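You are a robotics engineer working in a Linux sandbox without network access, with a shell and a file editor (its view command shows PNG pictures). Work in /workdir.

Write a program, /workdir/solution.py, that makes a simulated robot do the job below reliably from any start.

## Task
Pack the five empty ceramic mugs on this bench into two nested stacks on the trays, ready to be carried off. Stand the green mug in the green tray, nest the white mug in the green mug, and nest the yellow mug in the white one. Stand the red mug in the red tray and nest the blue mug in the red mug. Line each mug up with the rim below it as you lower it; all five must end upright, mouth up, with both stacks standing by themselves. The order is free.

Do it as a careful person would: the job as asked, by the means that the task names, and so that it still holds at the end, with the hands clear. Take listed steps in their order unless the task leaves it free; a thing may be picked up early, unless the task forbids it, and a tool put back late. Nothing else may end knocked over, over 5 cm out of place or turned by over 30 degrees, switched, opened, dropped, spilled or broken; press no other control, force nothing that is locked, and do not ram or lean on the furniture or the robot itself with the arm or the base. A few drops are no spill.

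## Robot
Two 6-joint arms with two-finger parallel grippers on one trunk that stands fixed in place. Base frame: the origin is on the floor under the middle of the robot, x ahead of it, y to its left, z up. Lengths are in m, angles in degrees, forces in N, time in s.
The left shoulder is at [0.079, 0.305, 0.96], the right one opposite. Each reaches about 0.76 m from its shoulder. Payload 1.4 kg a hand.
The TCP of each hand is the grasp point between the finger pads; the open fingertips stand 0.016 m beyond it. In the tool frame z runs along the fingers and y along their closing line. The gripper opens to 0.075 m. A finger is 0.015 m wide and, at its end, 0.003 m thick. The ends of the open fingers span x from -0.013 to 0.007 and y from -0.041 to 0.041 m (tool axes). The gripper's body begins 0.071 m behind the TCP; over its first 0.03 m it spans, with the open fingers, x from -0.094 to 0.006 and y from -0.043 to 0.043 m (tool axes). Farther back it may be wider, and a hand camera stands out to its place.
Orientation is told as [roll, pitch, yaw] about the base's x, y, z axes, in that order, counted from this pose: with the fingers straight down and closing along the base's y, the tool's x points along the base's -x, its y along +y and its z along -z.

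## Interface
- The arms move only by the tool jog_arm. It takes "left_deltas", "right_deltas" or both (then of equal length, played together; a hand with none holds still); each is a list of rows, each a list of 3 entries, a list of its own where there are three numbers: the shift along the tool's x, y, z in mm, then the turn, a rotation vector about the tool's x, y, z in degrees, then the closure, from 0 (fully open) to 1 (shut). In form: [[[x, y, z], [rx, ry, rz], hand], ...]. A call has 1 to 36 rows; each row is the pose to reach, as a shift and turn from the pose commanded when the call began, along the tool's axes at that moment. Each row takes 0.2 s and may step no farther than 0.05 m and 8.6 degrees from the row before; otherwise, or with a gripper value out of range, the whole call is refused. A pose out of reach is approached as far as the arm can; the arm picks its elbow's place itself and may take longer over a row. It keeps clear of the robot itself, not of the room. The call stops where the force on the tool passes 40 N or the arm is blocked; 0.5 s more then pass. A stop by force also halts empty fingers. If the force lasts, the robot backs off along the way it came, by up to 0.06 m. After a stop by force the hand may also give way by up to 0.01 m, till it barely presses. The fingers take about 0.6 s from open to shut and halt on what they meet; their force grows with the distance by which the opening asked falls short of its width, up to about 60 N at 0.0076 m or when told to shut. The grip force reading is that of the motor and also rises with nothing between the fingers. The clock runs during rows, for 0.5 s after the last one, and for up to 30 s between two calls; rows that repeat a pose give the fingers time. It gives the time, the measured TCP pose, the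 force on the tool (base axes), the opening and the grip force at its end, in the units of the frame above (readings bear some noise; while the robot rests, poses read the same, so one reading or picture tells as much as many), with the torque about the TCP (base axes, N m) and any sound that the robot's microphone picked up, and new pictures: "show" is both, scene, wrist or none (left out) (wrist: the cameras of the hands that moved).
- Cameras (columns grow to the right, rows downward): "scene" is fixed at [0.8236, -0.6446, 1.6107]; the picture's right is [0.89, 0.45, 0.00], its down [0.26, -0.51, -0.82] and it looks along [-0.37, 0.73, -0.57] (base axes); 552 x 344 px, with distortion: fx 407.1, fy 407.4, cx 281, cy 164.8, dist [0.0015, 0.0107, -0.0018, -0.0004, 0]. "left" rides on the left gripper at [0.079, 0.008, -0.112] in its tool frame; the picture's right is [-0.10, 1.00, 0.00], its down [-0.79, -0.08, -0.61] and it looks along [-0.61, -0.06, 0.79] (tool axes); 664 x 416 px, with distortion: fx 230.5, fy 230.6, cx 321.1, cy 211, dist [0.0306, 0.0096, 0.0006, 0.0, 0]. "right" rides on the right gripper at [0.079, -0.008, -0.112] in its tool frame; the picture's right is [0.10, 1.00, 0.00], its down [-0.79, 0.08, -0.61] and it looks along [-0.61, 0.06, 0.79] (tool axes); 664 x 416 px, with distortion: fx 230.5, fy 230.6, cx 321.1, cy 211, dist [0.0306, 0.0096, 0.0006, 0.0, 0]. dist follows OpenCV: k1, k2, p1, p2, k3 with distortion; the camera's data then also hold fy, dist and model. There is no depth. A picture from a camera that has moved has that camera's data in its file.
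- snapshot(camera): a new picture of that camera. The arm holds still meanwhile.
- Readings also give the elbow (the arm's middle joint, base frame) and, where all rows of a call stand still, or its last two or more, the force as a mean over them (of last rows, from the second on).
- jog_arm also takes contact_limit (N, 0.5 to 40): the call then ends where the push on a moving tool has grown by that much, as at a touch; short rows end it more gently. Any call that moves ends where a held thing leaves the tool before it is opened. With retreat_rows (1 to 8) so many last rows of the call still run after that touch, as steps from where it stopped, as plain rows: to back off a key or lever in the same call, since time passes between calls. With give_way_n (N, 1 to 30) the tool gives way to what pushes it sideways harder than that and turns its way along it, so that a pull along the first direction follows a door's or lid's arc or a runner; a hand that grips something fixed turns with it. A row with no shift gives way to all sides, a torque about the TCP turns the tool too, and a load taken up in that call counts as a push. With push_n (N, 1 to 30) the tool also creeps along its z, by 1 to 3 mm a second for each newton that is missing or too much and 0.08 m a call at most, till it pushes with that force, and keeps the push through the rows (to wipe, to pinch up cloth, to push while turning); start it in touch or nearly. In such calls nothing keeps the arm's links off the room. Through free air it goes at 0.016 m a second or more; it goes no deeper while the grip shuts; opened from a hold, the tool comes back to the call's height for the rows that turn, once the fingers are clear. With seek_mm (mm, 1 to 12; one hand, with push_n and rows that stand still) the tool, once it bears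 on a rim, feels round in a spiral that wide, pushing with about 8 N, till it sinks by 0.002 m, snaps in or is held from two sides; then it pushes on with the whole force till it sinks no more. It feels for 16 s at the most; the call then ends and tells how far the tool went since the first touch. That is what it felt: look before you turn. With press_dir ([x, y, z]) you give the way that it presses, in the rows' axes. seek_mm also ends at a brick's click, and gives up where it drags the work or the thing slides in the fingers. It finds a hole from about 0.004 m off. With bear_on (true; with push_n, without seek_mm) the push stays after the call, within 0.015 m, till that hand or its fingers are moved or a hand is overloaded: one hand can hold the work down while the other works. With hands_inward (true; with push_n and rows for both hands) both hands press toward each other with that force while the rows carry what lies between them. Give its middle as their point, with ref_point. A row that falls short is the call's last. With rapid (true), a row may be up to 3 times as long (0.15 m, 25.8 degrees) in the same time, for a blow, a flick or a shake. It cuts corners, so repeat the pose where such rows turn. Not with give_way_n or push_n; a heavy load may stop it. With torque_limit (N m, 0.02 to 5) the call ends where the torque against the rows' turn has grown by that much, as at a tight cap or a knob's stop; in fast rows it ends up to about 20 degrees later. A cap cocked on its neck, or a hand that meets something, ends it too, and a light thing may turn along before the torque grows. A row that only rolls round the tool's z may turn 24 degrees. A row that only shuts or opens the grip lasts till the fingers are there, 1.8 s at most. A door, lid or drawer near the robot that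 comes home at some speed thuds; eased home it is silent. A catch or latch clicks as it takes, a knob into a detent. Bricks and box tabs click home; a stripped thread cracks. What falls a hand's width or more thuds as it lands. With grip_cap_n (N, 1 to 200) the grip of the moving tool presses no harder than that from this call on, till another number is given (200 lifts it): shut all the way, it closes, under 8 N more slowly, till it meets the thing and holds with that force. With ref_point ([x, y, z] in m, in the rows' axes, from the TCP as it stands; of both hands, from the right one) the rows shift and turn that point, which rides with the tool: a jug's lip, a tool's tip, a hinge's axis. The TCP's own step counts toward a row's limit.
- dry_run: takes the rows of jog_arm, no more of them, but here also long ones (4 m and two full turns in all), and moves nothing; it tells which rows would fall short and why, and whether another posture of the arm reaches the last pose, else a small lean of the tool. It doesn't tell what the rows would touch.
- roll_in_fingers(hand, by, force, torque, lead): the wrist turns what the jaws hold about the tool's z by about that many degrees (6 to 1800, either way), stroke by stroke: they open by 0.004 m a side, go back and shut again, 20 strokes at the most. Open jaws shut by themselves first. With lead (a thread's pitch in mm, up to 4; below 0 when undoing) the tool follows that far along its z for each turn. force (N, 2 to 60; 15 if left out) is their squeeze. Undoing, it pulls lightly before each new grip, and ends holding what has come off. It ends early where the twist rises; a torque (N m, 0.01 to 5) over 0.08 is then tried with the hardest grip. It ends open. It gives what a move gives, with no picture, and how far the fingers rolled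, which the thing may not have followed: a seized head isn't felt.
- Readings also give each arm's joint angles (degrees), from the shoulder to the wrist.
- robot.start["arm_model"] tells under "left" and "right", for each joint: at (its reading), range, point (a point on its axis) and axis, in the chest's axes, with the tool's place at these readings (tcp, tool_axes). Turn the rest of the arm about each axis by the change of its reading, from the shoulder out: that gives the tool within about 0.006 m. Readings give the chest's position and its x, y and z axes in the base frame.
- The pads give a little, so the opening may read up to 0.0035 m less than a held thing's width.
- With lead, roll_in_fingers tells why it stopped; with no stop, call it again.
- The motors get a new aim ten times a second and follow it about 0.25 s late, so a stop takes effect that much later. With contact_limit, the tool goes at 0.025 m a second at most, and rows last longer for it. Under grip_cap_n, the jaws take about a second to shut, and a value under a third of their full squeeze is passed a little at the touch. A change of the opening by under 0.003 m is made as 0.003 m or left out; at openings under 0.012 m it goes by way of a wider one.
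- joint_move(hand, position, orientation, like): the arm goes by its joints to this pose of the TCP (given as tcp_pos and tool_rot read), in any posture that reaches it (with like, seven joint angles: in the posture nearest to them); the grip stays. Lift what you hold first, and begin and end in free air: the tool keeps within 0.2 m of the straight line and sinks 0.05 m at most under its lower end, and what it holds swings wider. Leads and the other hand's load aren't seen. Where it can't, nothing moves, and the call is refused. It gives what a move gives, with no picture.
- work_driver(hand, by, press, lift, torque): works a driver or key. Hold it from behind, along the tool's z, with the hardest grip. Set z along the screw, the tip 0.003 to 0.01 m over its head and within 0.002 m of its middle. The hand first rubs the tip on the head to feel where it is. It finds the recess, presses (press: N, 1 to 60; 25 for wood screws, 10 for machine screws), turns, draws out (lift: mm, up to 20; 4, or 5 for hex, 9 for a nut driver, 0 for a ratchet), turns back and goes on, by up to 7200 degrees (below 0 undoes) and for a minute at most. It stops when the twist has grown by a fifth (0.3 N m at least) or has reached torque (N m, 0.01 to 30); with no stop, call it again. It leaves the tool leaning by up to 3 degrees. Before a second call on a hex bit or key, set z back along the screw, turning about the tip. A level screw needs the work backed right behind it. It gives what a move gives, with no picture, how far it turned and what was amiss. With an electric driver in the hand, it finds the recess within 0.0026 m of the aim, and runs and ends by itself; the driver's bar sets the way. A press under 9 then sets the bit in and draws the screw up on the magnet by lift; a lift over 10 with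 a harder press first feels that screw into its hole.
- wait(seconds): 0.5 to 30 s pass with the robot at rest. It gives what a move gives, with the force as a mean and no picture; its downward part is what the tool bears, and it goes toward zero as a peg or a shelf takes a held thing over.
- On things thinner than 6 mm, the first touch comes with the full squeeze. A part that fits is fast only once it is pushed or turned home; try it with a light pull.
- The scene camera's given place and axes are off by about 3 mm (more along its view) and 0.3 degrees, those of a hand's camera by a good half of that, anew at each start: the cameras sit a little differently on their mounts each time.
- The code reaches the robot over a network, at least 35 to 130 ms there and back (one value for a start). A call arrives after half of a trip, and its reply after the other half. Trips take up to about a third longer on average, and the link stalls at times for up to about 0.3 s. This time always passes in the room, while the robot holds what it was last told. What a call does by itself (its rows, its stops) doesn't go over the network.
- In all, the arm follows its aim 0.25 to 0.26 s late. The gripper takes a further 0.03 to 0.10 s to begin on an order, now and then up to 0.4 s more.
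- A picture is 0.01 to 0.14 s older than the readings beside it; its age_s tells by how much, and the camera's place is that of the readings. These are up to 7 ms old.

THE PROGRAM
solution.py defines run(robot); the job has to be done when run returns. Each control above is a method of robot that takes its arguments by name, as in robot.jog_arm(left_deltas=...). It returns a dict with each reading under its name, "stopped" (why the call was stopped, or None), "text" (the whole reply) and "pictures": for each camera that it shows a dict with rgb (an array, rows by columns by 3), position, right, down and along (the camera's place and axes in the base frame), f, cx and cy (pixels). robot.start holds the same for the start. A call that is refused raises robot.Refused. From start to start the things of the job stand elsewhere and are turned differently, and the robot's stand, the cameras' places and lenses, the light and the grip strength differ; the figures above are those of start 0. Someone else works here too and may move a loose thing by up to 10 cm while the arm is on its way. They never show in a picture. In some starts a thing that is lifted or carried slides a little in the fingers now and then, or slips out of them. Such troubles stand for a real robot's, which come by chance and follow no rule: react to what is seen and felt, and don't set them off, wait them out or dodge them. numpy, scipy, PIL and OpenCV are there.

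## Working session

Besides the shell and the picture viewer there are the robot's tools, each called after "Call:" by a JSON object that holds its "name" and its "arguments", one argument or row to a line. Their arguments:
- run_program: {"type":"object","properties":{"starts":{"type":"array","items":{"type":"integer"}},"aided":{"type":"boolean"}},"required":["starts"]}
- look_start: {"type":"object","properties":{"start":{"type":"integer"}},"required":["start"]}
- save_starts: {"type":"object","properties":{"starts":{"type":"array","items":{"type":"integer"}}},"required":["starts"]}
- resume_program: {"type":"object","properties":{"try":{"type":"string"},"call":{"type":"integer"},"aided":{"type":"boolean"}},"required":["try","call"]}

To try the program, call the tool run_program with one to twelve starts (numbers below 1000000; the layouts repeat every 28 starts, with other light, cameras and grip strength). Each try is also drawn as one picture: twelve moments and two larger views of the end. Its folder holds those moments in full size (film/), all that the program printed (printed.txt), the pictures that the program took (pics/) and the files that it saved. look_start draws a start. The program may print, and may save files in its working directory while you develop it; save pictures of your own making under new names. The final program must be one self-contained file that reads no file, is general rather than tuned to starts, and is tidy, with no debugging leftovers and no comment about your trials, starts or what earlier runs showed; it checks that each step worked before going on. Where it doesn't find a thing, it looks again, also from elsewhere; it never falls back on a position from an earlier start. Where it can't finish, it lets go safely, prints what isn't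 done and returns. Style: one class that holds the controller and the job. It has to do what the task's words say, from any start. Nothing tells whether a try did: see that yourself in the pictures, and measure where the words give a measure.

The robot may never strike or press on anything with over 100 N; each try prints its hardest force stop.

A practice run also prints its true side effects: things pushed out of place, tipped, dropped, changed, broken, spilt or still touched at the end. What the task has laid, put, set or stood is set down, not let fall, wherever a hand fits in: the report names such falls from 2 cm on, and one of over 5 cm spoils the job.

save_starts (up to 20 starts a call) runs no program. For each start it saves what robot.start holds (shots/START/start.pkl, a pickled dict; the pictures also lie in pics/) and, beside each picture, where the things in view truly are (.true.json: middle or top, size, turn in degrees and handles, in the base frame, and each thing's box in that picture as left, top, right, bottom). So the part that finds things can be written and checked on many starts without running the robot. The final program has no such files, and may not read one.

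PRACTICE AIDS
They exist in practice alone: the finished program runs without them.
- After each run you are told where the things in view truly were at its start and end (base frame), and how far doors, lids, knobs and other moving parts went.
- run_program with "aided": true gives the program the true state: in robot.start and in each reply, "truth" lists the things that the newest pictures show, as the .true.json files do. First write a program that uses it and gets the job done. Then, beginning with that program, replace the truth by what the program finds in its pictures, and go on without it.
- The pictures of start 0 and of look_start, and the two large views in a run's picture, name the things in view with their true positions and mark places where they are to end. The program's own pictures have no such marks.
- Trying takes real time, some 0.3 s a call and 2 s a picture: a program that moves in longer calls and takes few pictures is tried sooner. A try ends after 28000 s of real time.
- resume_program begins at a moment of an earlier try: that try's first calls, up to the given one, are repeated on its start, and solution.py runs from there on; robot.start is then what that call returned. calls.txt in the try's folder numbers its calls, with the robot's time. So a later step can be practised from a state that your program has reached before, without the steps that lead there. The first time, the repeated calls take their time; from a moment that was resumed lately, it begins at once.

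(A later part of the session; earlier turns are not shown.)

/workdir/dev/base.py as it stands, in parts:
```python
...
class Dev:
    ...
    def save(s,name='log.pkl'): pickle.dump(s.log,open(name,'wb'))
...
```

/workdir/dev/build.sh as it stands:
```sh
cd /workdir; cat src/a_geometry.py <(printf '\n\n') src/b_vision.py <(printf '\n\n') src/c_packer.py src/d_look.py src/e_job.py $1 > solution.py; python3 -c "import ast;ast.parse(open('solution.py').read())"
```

```bash
cd /workdir; bash dev/build.sh; awk 'length>100' solution.py | wc -l; cat dev/par.sh; time timeout 500 bash dev/par.sh dev/tcover.py $(cd runs; ls -d 043_*) 2>&1 | tail -14
```

```text
0
# par.sh script args... : two processes
s=$1; shift; printf '%s\n' "$@" | OMP_NUM_THREADS=1 OPENBLAS_NUM_THREADS=1 xargs -P 2 -n 1 python3 $s
152 r5 b5 g0 w6s1 y2
153 r3 b6s3 g5 w5 y3
154 r1 b6 g3 w5 y4s2
155 r2 b5 g5 w6 y4
156 r3 b8 g3 w6 y5
158 r0 b7 g0 w3 y1
159 r1 b6 g1 w6 y4
157 r4 b8 g1 w5 y6
160 r3 b7 g1 w6 y3s2
161 r3 b8 g1 w4 y5
162 r1 g2 w4 y1 b7s3
163 r2 b5 g2 w4 y4
real	1m33.888s
user	2m43.426s
sys	0m6.745s
```

```bash
cd /workdir; cp -r src old/src_046; cp solution.py old/final_046.py; tail -5 solution.py; grep -c "open(" solution.py
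```

```text
        print('Not in place: ' + ', '.join(undone) if undone else 'Both stacks stand.')


def run(robot):
    MugPacker(robot).run()
0
```

Call:
{"name": "run_program", "arguments": {
  "starts": [166,176,177,178,179,180,181,182,183,184,185,186]
}}

```text
start 166: the program ran to its end; ended at 583 s after 279 calls; force stops 0; side effects: none; picture: runs/046_start166/film.png
truly, at the start (base frame, m): mug middle [0.449, 0.168, 0.927], turned -147.0 degrees; passed tray top [0.65, 0.097, 0.883], turned 0.0 degrees; mug middle [0.546, 0.324, 0.927], turned 13.0 degrees; mug middle [0.453, 0.0, 0.927], turned 92.0 degrees; mug middle [0.439, -0.172, 0.927], turned 107.0 degrees; repair tray top [0.665, -0.213, 0.883], turned -174.0 degrees; mug middle [0.652, -0.373, 0.927], turned 13.0 degrees; record bench beige drawer middle [0.555, 0.505, 0.757], slid to 0.0 (shut 0.0, open 0.34); record bench black drawer middle [0.555, -0.075, 0.757], slid to 0.0 (shut 0.0, open 0.34); repair tray middle [0.665, -0.213, 0.895], turned -174.0 degrees; passed tray middle [0.65, 0.097, 0.895], turned 0.0 degrees; record cleaner pump button middle [0.682, 0.425, 1.014], slid to -0.0 (shut 0.0, open 0.003)
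truly, at the end (base frame, m): mug middle [0.634, 0.103, 0.931], turned 161.0 degrees; passed tray top [0.65, 0.097, 0.883], turned 0.0 degrees; mug middle [0.634, 0.102, 1.023], turned 162.0 degrees; mug middle [0.633, 0.102, 1.115], turned 161.0 degrees; mug middle [0.648, -0.214, 0.931], turned -172.0 degrees; repair tray top [0.665, -0.213, 0.883], turned -174.0 degrees; mug middle [0.648, -0.216, 1.023], turned -168.0 degrees; record cleaner pump button middle [0.682, 0.425, 1.014], slid to -0.0 (shut 0.0, open 0.003); record cleaner vacuum switch middle [0.672, 0.485, 1.022], turned to -0.0 degrees (shut 0.0, open 50.0); repair tray middle [0.665, -0.213, 0.895], turned -174.0 degrees; passed tray middle [0.65, 0.097, 0.895], turned 0.0 degrees; velvet lips middle [0.761, 0.425, 1.034], slid to -0.0 (shut 0.0, open 0.005)
truly, parts that move: record bench beige drawer slides from 0 (shut) to 340 (open) mm: 0 at the start, 0 to 0 on the way, 0 at the end; record bench black drawer slides from 0 (shut) to 340 (open) mm: 0 at the start, 0 to 0 on the way, 0 at the end; record cleaner pump button slides from 0 (shut) to 3 (open) mm: -0 at the start, -0 to -0 on the way, -0 at the end; record cleaner vacuum switch turns from 0 (shut) to 50 (open) degrees: -0 at the start, -0 to -0 on the way, -0 at the end; velvet lips slides from 0 (shut) to 5 (open) mm: -0 at the start, -0 to -0 on the way, -0 at the end; suction wand turns from 0 (shut) to 85 (open) degrees: 0 at the start, 0 to 0 on the way, 0 at the end
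Both stacks stand.

start 176: the program ran to its end; ended at 756 s after 317 calls; force stops 0; side effects: none; picture: runs/046_start176/film.png
truly, at the start (base frame, m): mug middle [0.429, 0.263, 0.927], turned 92.0 degrees; passed tray top [0.65, 0.192, 0.884], turned 0.0 degrees; mug middle [0.579, 0.454, 0.927], turned 22.0 degrees; mug middle [0.463, 0.05, 0.927], turned 102.0 degrees; mug middle [0.496, -0.141, 0.927], turned 50.0 degrees; repair tray top [0.693, -0.056, 0.883], turned -96.0 degrees; mug middle [0.565, -0.382, 0.927], turned 99.0 degrees; record bench beige drawer middle [0.555, 0.405, 0.757], slid to 0.0 (shut 0.0, open 0.34); record bench black drawer middle [0.555, -0.175, 0.757], slid to 0.0 (shut 0.0, open 0.34); velvet brush middle [0.507, 0.705, 0.896], turned -90.0 degrees; passed tray middle [0.65, 0.192, 0.896], turned 0.0 degrees; record cleaner pump button middle [0.682, 0.325, 1.014], slid to -0.0 (shut 0.0, open 0.003)
truly, at the end (base frame, m): mug middle [0.641, 0.192, 0.933], turned 169.0 degrees; passed tray top [0.65, 0.192, 0.884], turned 0.0 degrees; mug middle [0.641, 0.19, 1.024], turned 171.0 degrees; mug middle [0.639, 0.192, 1.115], turned 169.0 degrees; mug middle [0.689, -0.068, 0.931], turned -142.0 degrees; repair tray top [0.693, -0.056, 0.883], turned -95.0 degrees; mug middle [0.687, -0.063, 1.023], turned -160.0 degrees; record cleaner vacuum switch middle [0.672, 0.385, 1.022], turned to -0.0 degrees (shut 0.0, open 50.0); record cleaner pump button middle [0.682, 0.325, 1.014], slid to -0.0 (shut 0.0, open 0.003); passed tray middle [0.65, 0.192, 0.896], turned 0.0 degrees; velvet lips middle [0.761, 0.325, 1.034], slid to -0.0 (shut 0.0, open 0.005); record bench beige drawer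 middle [0.555, 0.405, 0.757], slid to 0.0 (shut 0.0, open 0.34); record bench black drawer middle [0.555, -0.175, 0.757], slid to 0.0 (shut 0.0, open 0.34)
truly, parts that move: record bench beige drawer slides from 0 (shut) to 340 (open) mm: 0 at the start, 0 to 0 on the way, 0 at the end; record bench black drawer slides from 0 (shut) to 340 (open) mm: 0 at the start, 0 to 0 on the way, 0 at the end; record cleaner pump button slides from 0 (shut) to 3 (open) mm: -0 at the start, -0 to -0 on the way, -0 at the end; velvet lips slides from 0 (shut) to 5 (open) mm: -0 at the start, -0 to -0 on the way, -0 at the end; record cleaner vacuum switch turns from 0 (shut) to 50 (open) degrees: -0 at the start, -0 to -0 on the way, -0 at the end; suction wand turns from 0 (shut) to 85 (open) degrees: 0 at the start, 0 to 0 on the way, 0 at the end; record cleaner motor switch turns from 0 (shut) to 50 (open) degrees: -0 at the start, -0 to -0 on the way, -0 at the end; record cleaner platter turns from 0 (shut) to 360 (open) degrees: 0 at the start, 0 to 0 on the way, 0 at the end
Both stacks stand.

start 177: the program ran to its end; ended at 566 s after 248 calls; force stops 0; side effects: none; picture: runs/046_start177/film.png
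truly, at the start (base frame, m): mug middle [0.432, 0.247, 0.927], turned 160.0 degrees; passed tray top [0.703, 0.272, 0.883], turned 75.0 degrees; mug middle [0.507, 0.524, 0.927], turned -162.0 degrees; mug middle [0.406, 0.076, 0.927], turned -95.0 degrees; mug middle [0.399, -0.131, 0.927], turned -100.0 degrees; repair tray top [0.732, -0.094, 0.883], turned -174.0 degrees; mug middle [0.484, -0.314, 0.927], turned -143.0 degrees; record bench beige drawer middle [0.505, 0.555, 0.757], slid to 0.0 (shut 0.0, open 0.34); record bench black drawer middle [0.505, -0.025, 0.757], slid to 0.0 (shut 0.0, open 0.34); record cleaner pump button middle [0.632, 0.475, 1.014], slid to -0.0 (shut 0.0, open 0.003); passed tray middle [0.703, 0.272, 0.895], turned 75.0 degrees
truly, at the end (base frame, m): mug middle [0.696, 0.266, 0.931], turned -153.0 degrees; passed tray top [0.703, 0.272, 0.883], turned 75.0 degrees; mug middle [0.693, 0.275, 1.022], turned 178.0 degrees; mug middle [0.69, 0.276, 1.114], turned 178.0 degrees; mug middle [0.716, -0.098, 0.931], turned -166.0 degrees; repair tray top [0.732, -0.094, 0.883], turned -174.0 degrees; mug middle [0.716, -0.098, 1.023], turned -162.0 degrees; record cleaner pump button middle [0.632, 0.475, 1.014], slid to -0.0 (shut 0.0, open 0.003); record cleaner vacuum switch middle [0.622, 0.535, 1.022], turned to -0.0 degrees (shut 0.0, open 50.0); velvet lips middle [0.711, 0.475, 1.034], slid to -0.0 (shut 0.0, open 0.005); passed tray middle [0.703, 0.272, 0.895], turned 75.0 degrees; suction wand middle [0.75, 0.476, 1.043], turned to 0.0 degrees (shut 0.0, open 85.0)
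truly, parts that move: record bench beige drawer slides from 0 (shut) to 340 (open) mm: 0 at the start, 0 to 0 on the way, 0 at the end; record bench black drawer slides from 0 (shut) to 340 (open) mm: 0 at the start, 0 to 0 on the way, 0 at the end; record cleaner pump button slides from 0 (shut) to 3 (open) mm: -0 at the start, -0 to -0 on the way, -0 at the end; suction wand turns from 0 (shut) to 85 (open) degrees: 0 at the start, 0 to 0 on the way, 0 at the end; record cleaner vacuum switch turns from 0 (shut) to 50 (open) degrees: -0 at the start, -0 to -0 on the way, -0 at the end; velvet lips slides from 0 (shut) to 5 (open) mm: -0 at the start, -0 to -0 on the way, -0 at the end; record cleaner motor switch turns from 0 (shut) to 50 (open) degrees: -0 at the start, -0 to -0 on the way, -0 at the end; record cleaner platter turns from 0 (shut) to 360 (open) degrees: 0 at the start, 0 to 0 on the way, 0 at the end
Both stacks stand.

start 178: the program ran to its end; ended at 741 s after 277 calls; force stops 0; side effects: none; picture: runs/046_start178/film.png
truly, at the start (base frame, m): mug middle [0.471, 0.133, 0.927], turned -78.0 degrees; passed tray top [0.65, 0.099, 0.883], turned 0.0 degrees; mug middle [0.525, 0.393, 0.927], turned -148.0 degrees; mug middle [0.431, -0.051, 0.927], turned 110.0 degrees; mug middle [0.441, -0.236, 0.927], turned -45.0 degrees; repair tray top [0.65, -0.181, 0.883], turned 0.0 degrees; mug middle [0.637, -0.356, 0.927], turned 133.0 degrees; record bench beige drawer middle [0.555, 0.405, 0.757], slid to 0.0 (shut 0.0, open 0.34); record bench black drawer middle [0.555, -0.175, 0.757], slid to 0.0 (shut 0.0, open 0.34); record cleaner pump button middle [0.682, 0.325, 1.014], slid to -0.0 (shut 0.0, open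 0.003); passed tray middle [0.65, 0.099, 0.895], turned 0.0 degrees; repair tray middle [0.65, -0.181, 0.895], turned 0.0 degrees
truly, at the end (base frame, m): mug middle [0.635, 0.105, 0.931], turned 160.0 degrees; passed tray top [0.65, 0.099, 0.883], turned 0.0 degrees; mug middle [0.635, 0.105, 1.023], turned 161.0 degrees; mug middle [0.633, 0.104, 1.114], turned 162.0 degrees; mug middle [0.637, -0.189, 0.931], turned -164.0 degrees; repair tray top [0.65, -0.181, 0.883], turned 0.0 degrees; mug middle [0.637, -0.189, 1.023], turned -167.0 degrees; record cleaner vacuum switch middle [0.672, 0.385, 1.022], turned to -0.0 degrees (shut 0.0, open 50.0); record cleaner pump button middle [0.682, 0.325, 1.014], slid to -0.0 (shut 0.0, open 0.003); repair tray middle [0.65, -0.181, 0.895], turned 0.0 degrees; velvet lips middle [0.761, 0.325, 1.034], slid to -0.0 (shut 0.0, open 0.005); passed tray middle [0.65, 0.099, 0.895], turned 0.0 degrees; record bench black drawer middle [0.555, -0.175, 0.757], slid to 0.0 (shut 0.0, open 0.34); record bench beige drawer middle [0.555, 0.405, 0.757], slid to 0.0 (shut 0.0, open 0.34)
truly, parts that move: record bench beige drawer slides from 0 (shut) to 340 (open) mm: 0 at the start, 0 to 0 on the way, 0 at the end; record bench black drawer slides from 0 (shut) to 340 (open) mm: 0 at the start, 0 to 0 on the way, 0 at the end; record cleaner pump button slides from 0 (shut) to 3 (open) mm: -0 at the start, -0 to -0 on the way, -0 at the end; record cleaner vacuum switch turns from 0 (shut) to 50 (open) degrees: -0 at the start, -0 to -0 on the way, -0 at the end; velvet lips slides from 0 (shut) to 5 (open) mm: -0 at the start, -0 to -0 on the way, -0 at the end; suction wand turns from 0 (shut) to 85 (open) degrees: 0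 at the start, 0 to 0 on the way, 0 at the end; record cleaner platter turns from 0 (shut) to 360 (open) degrees: 0 at the start, 0 to 0 on the way, 0 at the end; record cleaner motor switch turns from 0 (shut) to 50 (open) degrees: -0 at the start, -0 to -0 on the way, -0 at the end
Setback with the white mug: it has slipped out of the fingers
Both stacks stand.

start 179: the program ran to its end; ended at 650 s after 326 calls; force stops 0; side effects: none; picture: runs/046_start179/film.png
truly, at the start (base frame, m): mug middle [0.435, 0.028, 0.927], turned 90.0 degrees; passed tray top [0.595, 0.03, 0.883], turned 0.0 degrees; mug middle [0.482, 0.29, 0.927], turned 57.0 degrees; mug middle [0.499, -0.11, 0.927], turned 3.0 degrees; mug middle [0.435, -0.268, 0.927], turned -90.0 degrees; repair tray top [0.67, -0.271, 0.883], turned -5.0 degrees; mug middle [0.604, -0.434, 0.927], turned 26.0 degrees; record bench beige drawer middle [0.555, 0.305, 0.757], slid to 0.0 (shut 0.0, open 0.34); record bench black drawer middle [0.555, -0.275, 0.757], slid to 0.0 (shut 0.0, open 0.34); velvet brush middle [0.507, 0.605, 0.896], turned -90.0 degrees; repair tray middle [0.67, -0.271, 0.895], turned -5.0 degrees; passed tray middle [0.595, 0.03, 0.895], turned 0.0 degrees; record cleaner pump button middle [0.682, 0.225, 1.014], slid to -0.0 (shut 0.0, open 0.003)
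truly, at the end (base frame, m): mug middle [0.584, 0.029, 0.931], turned 152.0 degrees; passed tray top [0.595, 0.03, 0.883], turned 0.0 degrees; mug middle [0.584, 0.029, 1.023], turned 153.0 degrees; mug middle [0.585, 0.031, 1.114], turned 152.0 degrees; mug middle [0.656, -0.272, 0.931], turned -175.0 degrees; repair tray top [0.67, -0.271, 0.883], turned -5.0 degrees; mug middle [0.656, -0.272, 1.023], turned -177.0 degrees; record cleaner vacuum switch middle [0.672, 0.285, 1.022], turned to -0.0 degrees (shut 0.0, open 50.0); record cleaner pump button middle [0.682, 0.225, 1.014], slid to -0.0 (shut 0.0, open 0.003); repair tray middle [0.67, -0.271, 0.895], turned -5.0 degrees; velvet brush middle [0.507, 0.605, 0.896], turned -90.0 degrees; record cleaner motor switch middle [0.672, 0.555, 1.022], turned to -0.0 degrees (shut 0.0, open 50.0); record bench beige drawer middle [0.555, 0.305, 0.757], slid to 0.0 (shut 0.0, open 0.34); record bench black drawer middle [0.555, -0.275, 0.757], slid to 0.0 (shut 0.0, open 0.34); passed tray middle [0.595, 0.03, 0.895], turned 0.0 degrees
truly, parts that move: record bench beige drawer slides from 0 (shut) to 340 (open) mm: 0 at the start, 0 to 0 on the way, 0 at the end; record bench black drawer slides from 0 (shut) to 340 (open) mm: 0 at the start, 0 to 0 on the way, 0 at the end; record cleaner pump button slides from 0 (shut) to 3 (open) mm: -0 at the start, -0 to -0 on the way, -0 at the end; record cleaner vacuum switch turns from 0 (shut) to 50 (open) degrees: -0 at the start, -0 to -0 on the way, -0 at the end; record cleaner motor switch turns from 0 (shut) to 50 (open) degrees: -0 at the start, -0 to -0 on the way, -0 at the end; velvet lips slides from 0 (shut) to 5 (open) mm: -0 at the start, -0 to -0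 on the way, -0 at the end; suction wand turns from 0 (shut) to 85 (open) degrees: 0 at the start, 0 to 0 on the way, 0 at the end; record cleaner platter turns from 0 (shut) to 360 (open) degrees: 0 at the start, 0 to 0 on the way, 0 at the end
Both stacks stand.

start 180: the program ran to its end; ended at 632 s after 317 calls; force stops 0; side effects: none; picture: runs/046_start180/film.png
truly, at the start (base frame, m): mug middle [0.535, 0.228, 0.927], turned 90.0 degrees; passed tray top [0.695, 0.23, 0.883], turned 0.0 degrees; mug middle [0.621, 0.516, 0.927], turned -96.0 degrees; mug middle [0.57, 0.076, 0.927], turned 175.0 degrees; mug middle [0.603, -0.101, 0.927], turned 64.0 degrees; repair tray top [0.777, 0.004, 0.883], turned 82.0 degrees; mug middle [0.534, -0.34, 0.927], turned -80.0 degrees; passed tray middle [0.695, 0.23, 0.895], turned 0.0 degrees; record bench beige drawer middle [0.655, 0.505, 0.757], slid to 0.0 (shut 0.0, open 0.34); record cleaner pump button middle [0.782, 0.425, 1.014], slid to -0.0 (shut 0.0, open 0.003); record bench black drawer middle [0.655, -0.075, 0.757], slid to 0.0 (shut 0.0, open 0.34)
truly, at the end (base frame, m): mug middle [0.683, 0.231, 0.931], turned 173.0 degrees; passed tray top [0.695, 0.23, 0.883], turned 0.0 degrees; mug middle [0.682, 0.23, 1.023], turned 175.0 degrees; mug middle [0.682, 0.23, 1.114], turned 175.0 degrees; mug middle [0.747, -0.047, 0.931], turned -155.0 degrees; repair tray top [0.777, 0.004, 0.883], turned 82.0 degrees; mug middle [0.747, -0.046, 1.023], turned -159.0 degrees; passed tray middle [0.695, 0.23, 0.895], turned 0.0 degrees
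truly, parts that move: record bench beige drawer slides from 0 (shut) to 340 (open) mm: 0 at the start, 0 to 0 on the way, 0 at the end; record cleaner pump button slides from 0 (shut) to 3 (open) mm: -0 at the start, -0 to -0 on the way, -0 at the end; record bench black drawer slides from 0 (shut) to 340 (open) mm: 0 at the start, 0 to 0 on the way, 0 at the end; velvet lips slides from 0 (shut) to 5 (open) mm: -0 at the start, -0 to -0 on the way, -0 at the end; record cleaner vacuum switch turns from 0 (shut) to 50 (open) degrees: -0 at the start, -0 to -0 on the way, -0 at the end; suction wand turns from 0 (shut) to 85 (open) degrees: 0 at the start, 0 to 0 on the way, 0 at the end; record cleaner motor switch turns from 0 (shut) to 50 (open) degrees: -0 at the start, -0 to -0 on the way, -0 at the end; record cleaner platter turns from 0 (shut) to 360 (open) degrees: 0 at the start, 0 to 0 on the way, 0 at the end
Both stacks stand.

start 181: the program ran to its end; ended at 689 s after 313 calls; force stops 0; side effects: none; picture: runs/046_start181/film.png
truly, at the start (base frame, m): mug middle [0.385, 0.299, 0.927], turned 76.0 degrees; passed tray top [0.672, 0.092, 0.883], turned -172.0 degrees; mug middle [0.581, 0.369, 0.927], turned 151.0 degrees; mug middle [0.47, 0.05, 0.927], turned 3.0 degrees; mug middle [0.382, -0.21, 0.927], turned -77.0 degrees; repair tray top [0.6, -0.108, 0.883], turned 0.0 degrees; mug middle [0.681, -0.29, 0.927], turned 45.0 degrees; record bench beige drawer middle [0.505, 0.555, 0.757], slid to 0.0 (shut 0.0, open 0.34); repair tray middle [0.6, -0.108, 0.895], turned 0.0 degrees; record bench black drawer middle [0.505, -0.025, 0.757], slid to 0.0 (shut 0.0, open 0.34)
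truly, at the end (base frame, m): mug middle [0.657, 0.099, 0.931], turned 162.0 degrees; passed tray top [0.672, 0.092, 0.883], turned -172.0 degrees; mug middle [0.656, 0.099, 1.022], turned 161.0 degrees; mug middle [0.653, 0.099, 1.114], turned 161.0 degrees; mug middle [0.588, -0.113, 0.931], turned -160.0 degrees; repair tray top [0.6, -0.108, 0.883], turned 0.0 degrees; mug middle [0.587, -0.113, 1.023], turned -161.0 degrees; record cleaner pump button middle [0.632, 0.475, 1.014], slid to -0.0 (shut 0.0, open 0.003); record cleaner vacuum switch middle [0.622, 0.535, 1.022], turned to -0.0 degrees (shut 0.0, open 50.0); repair tray middle [0.6, -0.108, 0.895], turned 0.0 degrees; velvet lips middle [0.711, 0.475, 1.034], slid to -0.0 (shut 0.0, open 0.005); suction wand middle [0.75, 0.476, 1.043], turned to 0.0 degrees (shut 0.0, open 85.0); passed tray middle [0.672, 0.092, 0.895], turned -172.0 degrees
truly, parts that move: record bench beige drawer slides from 0 (shut) to 340 (open) mm: 0 at the start, 0 to 0 on the way, 0 at the end; record bench black drawer slides from 0 (shut) to 340 (open) mm: 0 at the start, 0 to 0 on the way, 0 at the end; suction wand turns from 0 (shut) to 85 (open) degrees: 0 at the start, 0 to 0 on the way, 0 at the end; record cleaner pump button slides from 0 (shut) to 3 (open) mm: -0 at the start, -0 to -0 on the way, -0 at the end; record cleaner vacuum switch turns from 0 (shut) to 50 (open) degrees: -0 at the start, -0 to -0 on the way, -0 at the end; velvet lips slides from 0 (shut) to 5 (open) mm: -0 at the start, -0 to -0 on the way, -0 at the end; record cleaner platter turns from 0 (shut) to 360 (open) degrees: 0 at the start, 0 to 0 on the way, 0 at the end
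Both stacks stand.

start 182: the program ran to its end; ended at 674 s after 272 calls; force stops 0; side effects: none; picture: runs/046_start182/film.png
truly, at the start (base frame, m): mug middle [0.434, 0.108, 0.927], turned 118.0 degrees; passed tray top [0.715, 0.044, 0.883], turned 19.0 degrees; mug middle [0.553, 0.367, 0.927], turned -173.0 degrees; mug middle [0.499, -0.083, 0.927], turned -18.0 degrees; mug middle [0.444, -0.251, 0.927], turned -100.0 degrees; repair tray top [0.714, -0.227, 0.883], turned -5.0 degrees; mug middle [0.528, -0.406, 0.927], turned -75.0 degrees; record bench beige drawer middle [0.555, 0.305, 0.757], slid to 0.0 (shut 0.0, open 0.34); record bench black drawer middle [0.555, -0.275, 0.757], slid to 0.0 (shut 0.0, open 0.34); velvet brush middle [0.507, 0.605, 0.896], turned -90.0 degrees; record cleaner pump button middle [0.682, 0.225, 1.014], slid to -0.0 (shut 0.0, open 0.003); repair tray middle [0.714, -0.227, 0.895], turned -5.0 degrees
truly, at the end (base frame, m): mug middle [0.706, 0.042, 0.931], turned 158.0 degrees; passed tray top [0.715, 0.044, 0.883], turned 19.0 degrees; mug middle [0.706, 0.042, 1.023], turned 160.0 degrees; mug middle [0.708, 0.043, 1.114], turned 159.0 degrees; mug middle [0.705, -0.231, 0.931], turned -172.0 degrees; repair tray top [0.714, -0.227, 0.883], turned -5.0 degrees; mug middle [0.705, -0.231, 1.024], turned -169.0 degrees; record cleaner vacuum switch middle [0.672, 0.285, 1.022], turned to -0.0 degrees (shut 0.0, open 50.0); record cleaner pump button middle [0.682, 0.225, 1.014], slid to -0.0 (shut 0.0, open 0.003); velvet lips middle [0.761, 0.225, 1.034], slid to -0.0 (shut 0.0, open 0.005); velvet brush middle [0.507, 0.605, 0.896], turned -90.0 degrees; record cleaner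 motor switch middle [0.672, 0.555, 1.022], turned to -0.0 degrees (shut 0.0, open 50.0); record bench beige drawer middle [0.555, 0.305, 0.757], slid to 0.0 (shut 0.0, open 0.34); record bench black drawer middle [0.555, -0.275, 0.757], slid to 0.0 (shut 0.0, open 0.34); repair tray middle [0.714, -0.227, 0.895], turned -5.0 degrees
truly, parts that move: record bench beige drawer slides from 0 (shut) to 340 (open) mm: 0 at the start, 0 to 0 on the way, 0 at the end; record bench black drawer slides from 0 (shut) to 340 (open) mm: 0 at the start, 0 to 0 on the way, 0 at the end; record cleaner pump button slides from 0 (shut) to 3 (open) mm: -0 at the start, -0 to -0 on the way, -0 at the end; velvet lips slides from 0 (shut) to 5 (open) mm: -0 at the start, -0 to -0 on the way, -0 at the end; record cleaner vacuum switch turns from 0 (shut) to 50 (open) degrees: -0 at the start, -0 to -0 on the way, -0 at the end; record cleaner motor switch turns from 0 (shut) to 50 (open) degrees: -0 at the start, -0 to -0 on the way, -0 at the end; suction wand turns from 0 (shut) to 85 (open) degrees: 0 at the start, 0 to 0 on the way, 0 at the end; record cleaner platter turns from 0 (shut) to 360 (open) degrees: 0 at the start, 0 to 0 on the way, 0 at the end
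Both stacks stand.

start 183: the program ran to its end; ended at 745 s after 328 calls; force stops 0; side effects: none; picture: runs/046_start183/film.png
truly, at the start (base frame, m): mug middle [0.471, 0.306, 0.927], turned 98.0 degrees; passed tray top [0.702, 0.288, 0.883], turned -93.0 degrees; mug middle [0.517, 0.527, 0.927], turned 47.0 degrees; mug middle [0.423, 0.169, 0.927], turned 12.0 degrees; mug middle [0.44, -0.049, 0.927], turned -49.0 degrees; repair tray top [0.627, -0.026, 0.883], turned -92.0 degrees; mug middle [0.458, -0.219, 0.927], turned 1.0 degrees; record bench black drawer middle [0.505, 0.075, 0.757], slid to 0.0 (shut 0.0, open 0.34); passed tray middle [0.702, 0.288, 0.895], turned -93.0 degrees; repair tray middle [0.627, -0.026, 0.895], turned -92.0 degrees; record bench beige drawer middle [0.505, 0.655, 0.757], slid to 0.0 (shut 0.0, open 0.34); record cleaner pump button middle [0.632, 0.575, 1.014], slid to -0.0 (shut 0.0, open 0.003)
truly, at the end (base frame, m): mug middle [0.692, 0.275, 0.931], turned -144.0 degrees; passed tray top [0.702, 0.288, 0.883], turned -93.0 degrees; mug middle [0.688, 0.285, 1.022], turned -179.0 degrees; mug middle [0.685, 0.283, 1.114], turned -179.0 degrees; mug middle [0.622, -0.038, 0.931], turned -151.0 degrees; repair tray top [0.627, -0.026, 0.883], turned -92.0 degrees; mug middle [0.622, -0.037, 1.023], turned -154.0 degrees; record cleaner pump button middle [0.632, 0.575, 1.014], slid to -0.0 (shut 0.0, open 0.003); passed tray middle [0.702, 0.288, 0.895], turned -93.0 degrees; record cleaner vacuum switch middle [0.622, 0.635, 1.022], turned to -0.0 degrees (shut 0.0, open 50.0)
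truly, parts that move: record bench black drawer slides from 0 (shut) to 340 (open) mm: 0 at the start, 0 to 0 on the way, 0 at the end; record bench beige drawer slides from 0 (shut) to 340 (open) mm: 0 at the start, 0 to 0 on the way, 0 at the end; record cleaner pump button slides from 0 (shut) to 3 (open) mm: -0 at the start, -0 to -0 on the way, -0 at the end; record cleaner vacuum switch turns from 0 (shut) to 50 (open) degrees: -0 at the start, -0 to -0 on the way, -0 at the end; velvet lips slides from 0 (shut) to 5 (open) mm: -0 at the start, -0 to -0 on the way, -0 at the end; suction wand turns from 0 (shut) to 85 (open) degrees: 0 at the start, 0 to 0 on the way, 0 at the end; record cleaner platter turns from 0 (shut) to 360 (open) degrees: 0 at the start, 0 to 0 on the way, 0 at the end; record cleaner motor switch turns from 0 (shut) to 50 (open) degrees: -0 at the start, -0 to -0 on the way, -0 at the end
Both stacks stand.

start 184: the program ran to its end; ended at 722 s after 331 calls; force stops 0; side effects: none; picture: runs/046_start184/film.png
truly, at the start (base frame, m): mug middle [0.383, 0.188, 0.927], turned -105.0 degrees; passed tray top [0.678, 0.144, 0.883], turned 65.0 degrees; mug middle [0.483, 0.357, 0.927], turned -92.0 degrees; mug middle [0.468, 0.028, 0.927], turned -93.0 degrees; mug middle [0.428, -0.167, 0.927], turned -92.0 degrees; repair tray top [0.662, -0.099, 0.883], turned 5.0 degrees; mug middle [0.636, -0.364, 0.927], turned 155.0 degrees; record bench beige drawer middle [0.505, 0.455, 0.757], slid to 0.0 (shut 0.0, open 0.34); record bench black drawer middle [0.505, -0.125, 0.757], slid to 0.0 (shut 0.0, open 0.34); record cleaner pump button middle [0.632, 0.375, 1.014], slid to -0.0 (shut 0.0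, open 0.003); repair tray middle [0.662, -0.099, 0.895], turned 5.0 degrees; velvet brush middle [0.457, 0.755, 0.896], turned -90.0 degrees; velvet lips middle [0.711, 0.375, 1.034], slid to -0.0 (shut 0.0, open 0.005)
truly, at the end (base frame, m): mug middle [0.669, 0.139, 0.931], turned -176.0 degrees; passed tray top [0.678, 0.144, 0.883], turned 65.0 degrees; mug middle [0.669, 0.145, 1.023], turned 165.0 degrees; mug middle [0.669, 0.143, 1.114], turned 168.0 degrees; mug middle [0.649, -0.103, 0.931], turned -162.0 degrees; repair tray top [0.662, -0.099, 0.883], turned 5.0 degrees; mug middle [0.649, -0.104, 1.022], turned -161.0 degrees; record cleaner pump button middle [0.632, 0.375, 1.014], slid to -0.0 (shut 0.0, open 0.003); record cleaner vacuum switch middle [0.622, 0.435, 1.022], turned to -0.0 degrees (shut 0.0, open 50.0); velvet lips middle [0.711, 0.375, 1.034], slid to -0.0 (shut 0.0, open 0.005); suction wand middle [0.75, 0.376, 1.043], turned to 0.0 degrees (shut 0.0, open 85.0); passed tray middle [0.678, 0.144, 0.895], turned 65.0 degrees; repair tray middle [0.662, -0.099, 0.895], turned 5.0 degrees
truly, parts that move: record bench beige drawer slides from 0 (shut) to 340 (open) mm: 0 at the start, 0 to 0 on the way, 0 at the end; record bench black drawer slides from 0 (shut) to 340 (open) mm: 0 at the start, 0 to 0 on the way, 0 at the end; record cleaner pump button slides from 0 (shut) to 3 (open) mm: -0 at the start, -0 to -0 on the way, -0 at the end; velvet lips slides from 0 (shut) to 5 (open) mm: -0 at the start, -0 to -0 on the way, -0 at the end; suction wand turns from 0 (shut) to 85 (open) degrees: 0 at the start, 0 to 0 on the way, 0 at the end; record cleaner vacuum switch turns from 0 (shut) to 50 (open) degrees: -0 at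 the start, -0 to -0 on the way, -0 at the end; record cleaner platter turns from 0 (shut) to 360 (open) degrees: 0 at the start, 0 to 0 on the way, 0 at the end; record cleaner motor switch turns from 0 (shut) to 50 (open) degrees: -0 at the start, -0 to -0 on the way, -0 at the end
Setback with the green mug: it cannot be brought to its place as it is held
Both stacks stand.

start 185: the program ran to its end; ended at 607 s after 281 calls; force stops 0; side effects: none; picture: runs/046_start185/film.png
truly, at the start (base frame, m): mug middle [0.476, 0.334, 0.927], turned 87.0 degrees; passed tray top [0.709, 0.366, 0.883], turned 161.0 degrees; mug middle [0.482, 0.49, 0.927], turned 157.0 degrees; mug middle [0.47, 0.146, 0.927], turned -111.0 degrees; mug middle [0.463, -0.019, 0.927], turned -78.0 degrees; repair tray top [0.731, 0.073, 0.883], turned -76.0 degrees; mug middle [0.595, -0.264, 0.927], turned 174.0 degrees; record bench beige drawer middle [0.555, 0.605, 0.757], slid to 0.0 (shut 0.0, open 0.34); velvet brush middle [0.507, 0.905, 0.896], turned -90.0 degrees; record bench black drawer middle [0.555, 0.025, 0.757], slid to 0.0 (shut 0.0, open 0.34)
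truly, at the end (base frame, m): mug middle [0.693, 0.363, 0.931], turned -175.0 degrees; passed tray top [0.709, 0.366, 0.883], turned 161.0 degrees; mug middle [0.693, 0.363, 1.023], turned -174.0 degrees; mug middle [0.693, 0.364, 1.114], turned -174.0 degrees; mug middle [0.717, 0.051, 0.931], turned -147.0 degrees; repair tray top [0.731, 0.073, 0.883], turned -76.0 degrees; mug middle [0.717, 0.052, 1.023], turned -151.0 degrees; record cleaner pump button middle [0.682, 0.525, 1.014], slid to -0.0 (shut 0.0, open 0.003); passed tray middle [0.709, 0.366, 0.895], turned 161.0 degrees; record cleaner vacuum switch middle [0.672, 0.585, 1.022], turned to -0.0 degrees (shut 0.0, open 50.0)
truly, parts that move: record bench beige drawer slides from 0 (shut) to 340 (open) mm: 0 at the start, 0 to 0 on the way, 0 at the end; record bench black drawer slides from 0 (shut) to 340 (open) mm: 0 at the start, 0 to 0 on the way, 0 at the end; record cleaner pump button slides from 0 (shut) to 3 (open) mm: -0 at the start, -0 to -0 on the way, -0 at the end; record cleaner vacuum switch turns from 0 (shut) to 50 (open) degrees: -0 at the start, -0 to -0 on the way, -0 at the end; velvet lips slides from 0 (shut) to 5 (open) mm: -0 at the start, -0 to -0 on the way, -0 at the end; suction wand turns from 0 (shut) to 85 (open) degrees: 0 at the start, 0 to 0 on the way, 0 at the end; record cleaner motor switch turns from 0 (shut) to 50 (open) degrees: -0 at the start, -0 to -0 on the way, -0 at the end; record cleaner platter turns from 0 (shut) to 360 (open) degrees: 0 at the start, 0 to 0 on the way, 0 at the end
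Both stacks stand.

start 186: the program ran to its end; ended at 642 s after 246 calls; force stops 0; side effects: none; picture: runs/046_start186/film.png
truly, at the start (base frame, m): mug middle [0.435, 0.128, 0.927], turned 90.0 degrees; passed tray top [0.595, 0.13, 0.883], turned 0.0 degrees; mug middle [0.524, 0.297, 0.927], turned 134.0 degrees; mug middle [0.44, -0.04, 0.927], turned 161.0 degrees; mug middle [0.471, -0.208, 0.927], turned -62.0 degrees; repair tray top [0.674, -0.163, 0.883], turned -16.0 degrees; mug middle [0.512, -0.36, 0.927], turned -63.0 degrees; record bench beige drawer middle [0.555, 0.405, 0.757], slid to 0.0 (shut 0.0, open 0.34); record bench black drawer middle [0.555, -0.175, 0.757], slid to 0.0 (shut 0.0, open 0.34); passed tray middle [0.595, 0.13, 0.895], turned 0.0 degrees; repair tray middle [0.674, -0.163, 0.895], turned -16.0 degrees; record cleaner pump button middle [0.682, 0.325, 1.014], slid to -0.0 (shut 0.0, open 0.003)
truly, at the end (base frame, m): mug middle [0.582, 0.132, 0.931], turned 161.0 degrees; passed tray top [0.595, 0.13, 0.883], turned 0.0 degrees; mug middle [0.582, 0.132, 1.022], turned 162.0 degrees; mug middle [0.579, 0.133, 1.114], turned 162.0 degrees; mug middle [0.664, -0.168, 0.931], turned -163.0 degrees; repair tray top [0.674, -0.163, 0.883], turned -16.0 degrees; mug middle [0.664, -0.167, 1.023], turned -166.0 degrees; record cleaner vacuum switch middle [0.672, 0.385, 1.022], turned to -0.0 degrees (shut 0.0, open 50.0); record cleaner pump button middle [0.682, 0.325, 1.014], slid to -0.0 (shut 0.0, open 0.003); passed tray middle [0.595, 0.13, 0.895], turned 0.0 degrees; velvet lips middle [0.761, 0.325, 1.034], slid to -0.0 (shut 0.0, open 0.005); repair tray middle [0.674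, -0.163, 0.895], turned -16.0 degrees; record bench beige drawer middle [0.555, 0.405, 0.757], slid to 0.0 (shut 0.0, open 0.34); record bench black drawer middle [0.555, -0.175, 0.757], slid to 0.0 (shut 0.0, open 0.34)
truly, parts that move: record bench beige drawer slides from 0 (shut) to 340 (open) mm: 0 at the start, 0 to 0 on the way, 0 at the end; record bench black drawer slides from 0 (shut) to 340 (open) mm: 0 at the start, 0 to 0 on the way, 0 at the end; record cleaner pump button slides from 0 (shut) to 3 (open) mm: -0 at the start, -0 to -0 on the way, -0 at the end; velvet lips slides from 0 (shut) to 5 (open) mm: -0 at the start, -0 to -0 on the way, -0 at the end; record cleaner vacuum switch turns from 0 (shut) to 50 (open) degrees: -0 at the start, -0 to -0 on the way, -0 at the end; suction wand turns from 0 (shut) to 85 (open) degrees: 0 at the start, 0 to 0 on the way, 0 at the end; record cleaner platter turns from 0 (shut) to 360 (open) degrees: 0 at the start, 0 to 0 on the way, 0 at the end
Both stacks stand.
```

```bash
cd /workdir; python3 - <<'E'
from PIL import Image
import glob,numpy as np
fs=sorted(glob.glob('runs/046_start*')); T=[]
for f in fs:
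    p=sorted(glob.glob(f+'/film/*.png'))[-1]; im=Image.open(p).convert('RGB'); T.append(np.array(im.resize((552,344))))
Image.fromarray(np.vstack([np.hstack(T[i:i+3]) for i in range(0,12,3)])).save('dev/s.png')
E
cat dev/t3.py
```

```text
import sys,re; sys.path.insert(0,'/workdir/dev')
from bench import *
for pre in sys.argv[1:]:
  out=[]
  for run in sorted(os.listdir('runs')):
    if not re.match(pre,run) or not os.path.exists(f'runs/{run}/looks.pkl'): continue
    k=len(looks(run))-1; P,L=state(run,k,'after'); T=sorted([t for t in truth(L) if t['centre'][2]>1],key=lambda t:t['centre'][2])
    s=[]
    for c in('blue','white','yellow'):
        m=P.mugs[c]
        if m.pose is None or not T: continue
        t=min(T,key=lambda t:length(np.array(t['centre'])-middle_of(m.pose))); s.append(f"{t.get('tilt',0)}/{tilt_of(m.pose):.1f}"); out.append(t.get('tilt',0))
    print(run[-3:],*s,end=' | ')
  print('\n',pre,np.bincount(out))
```

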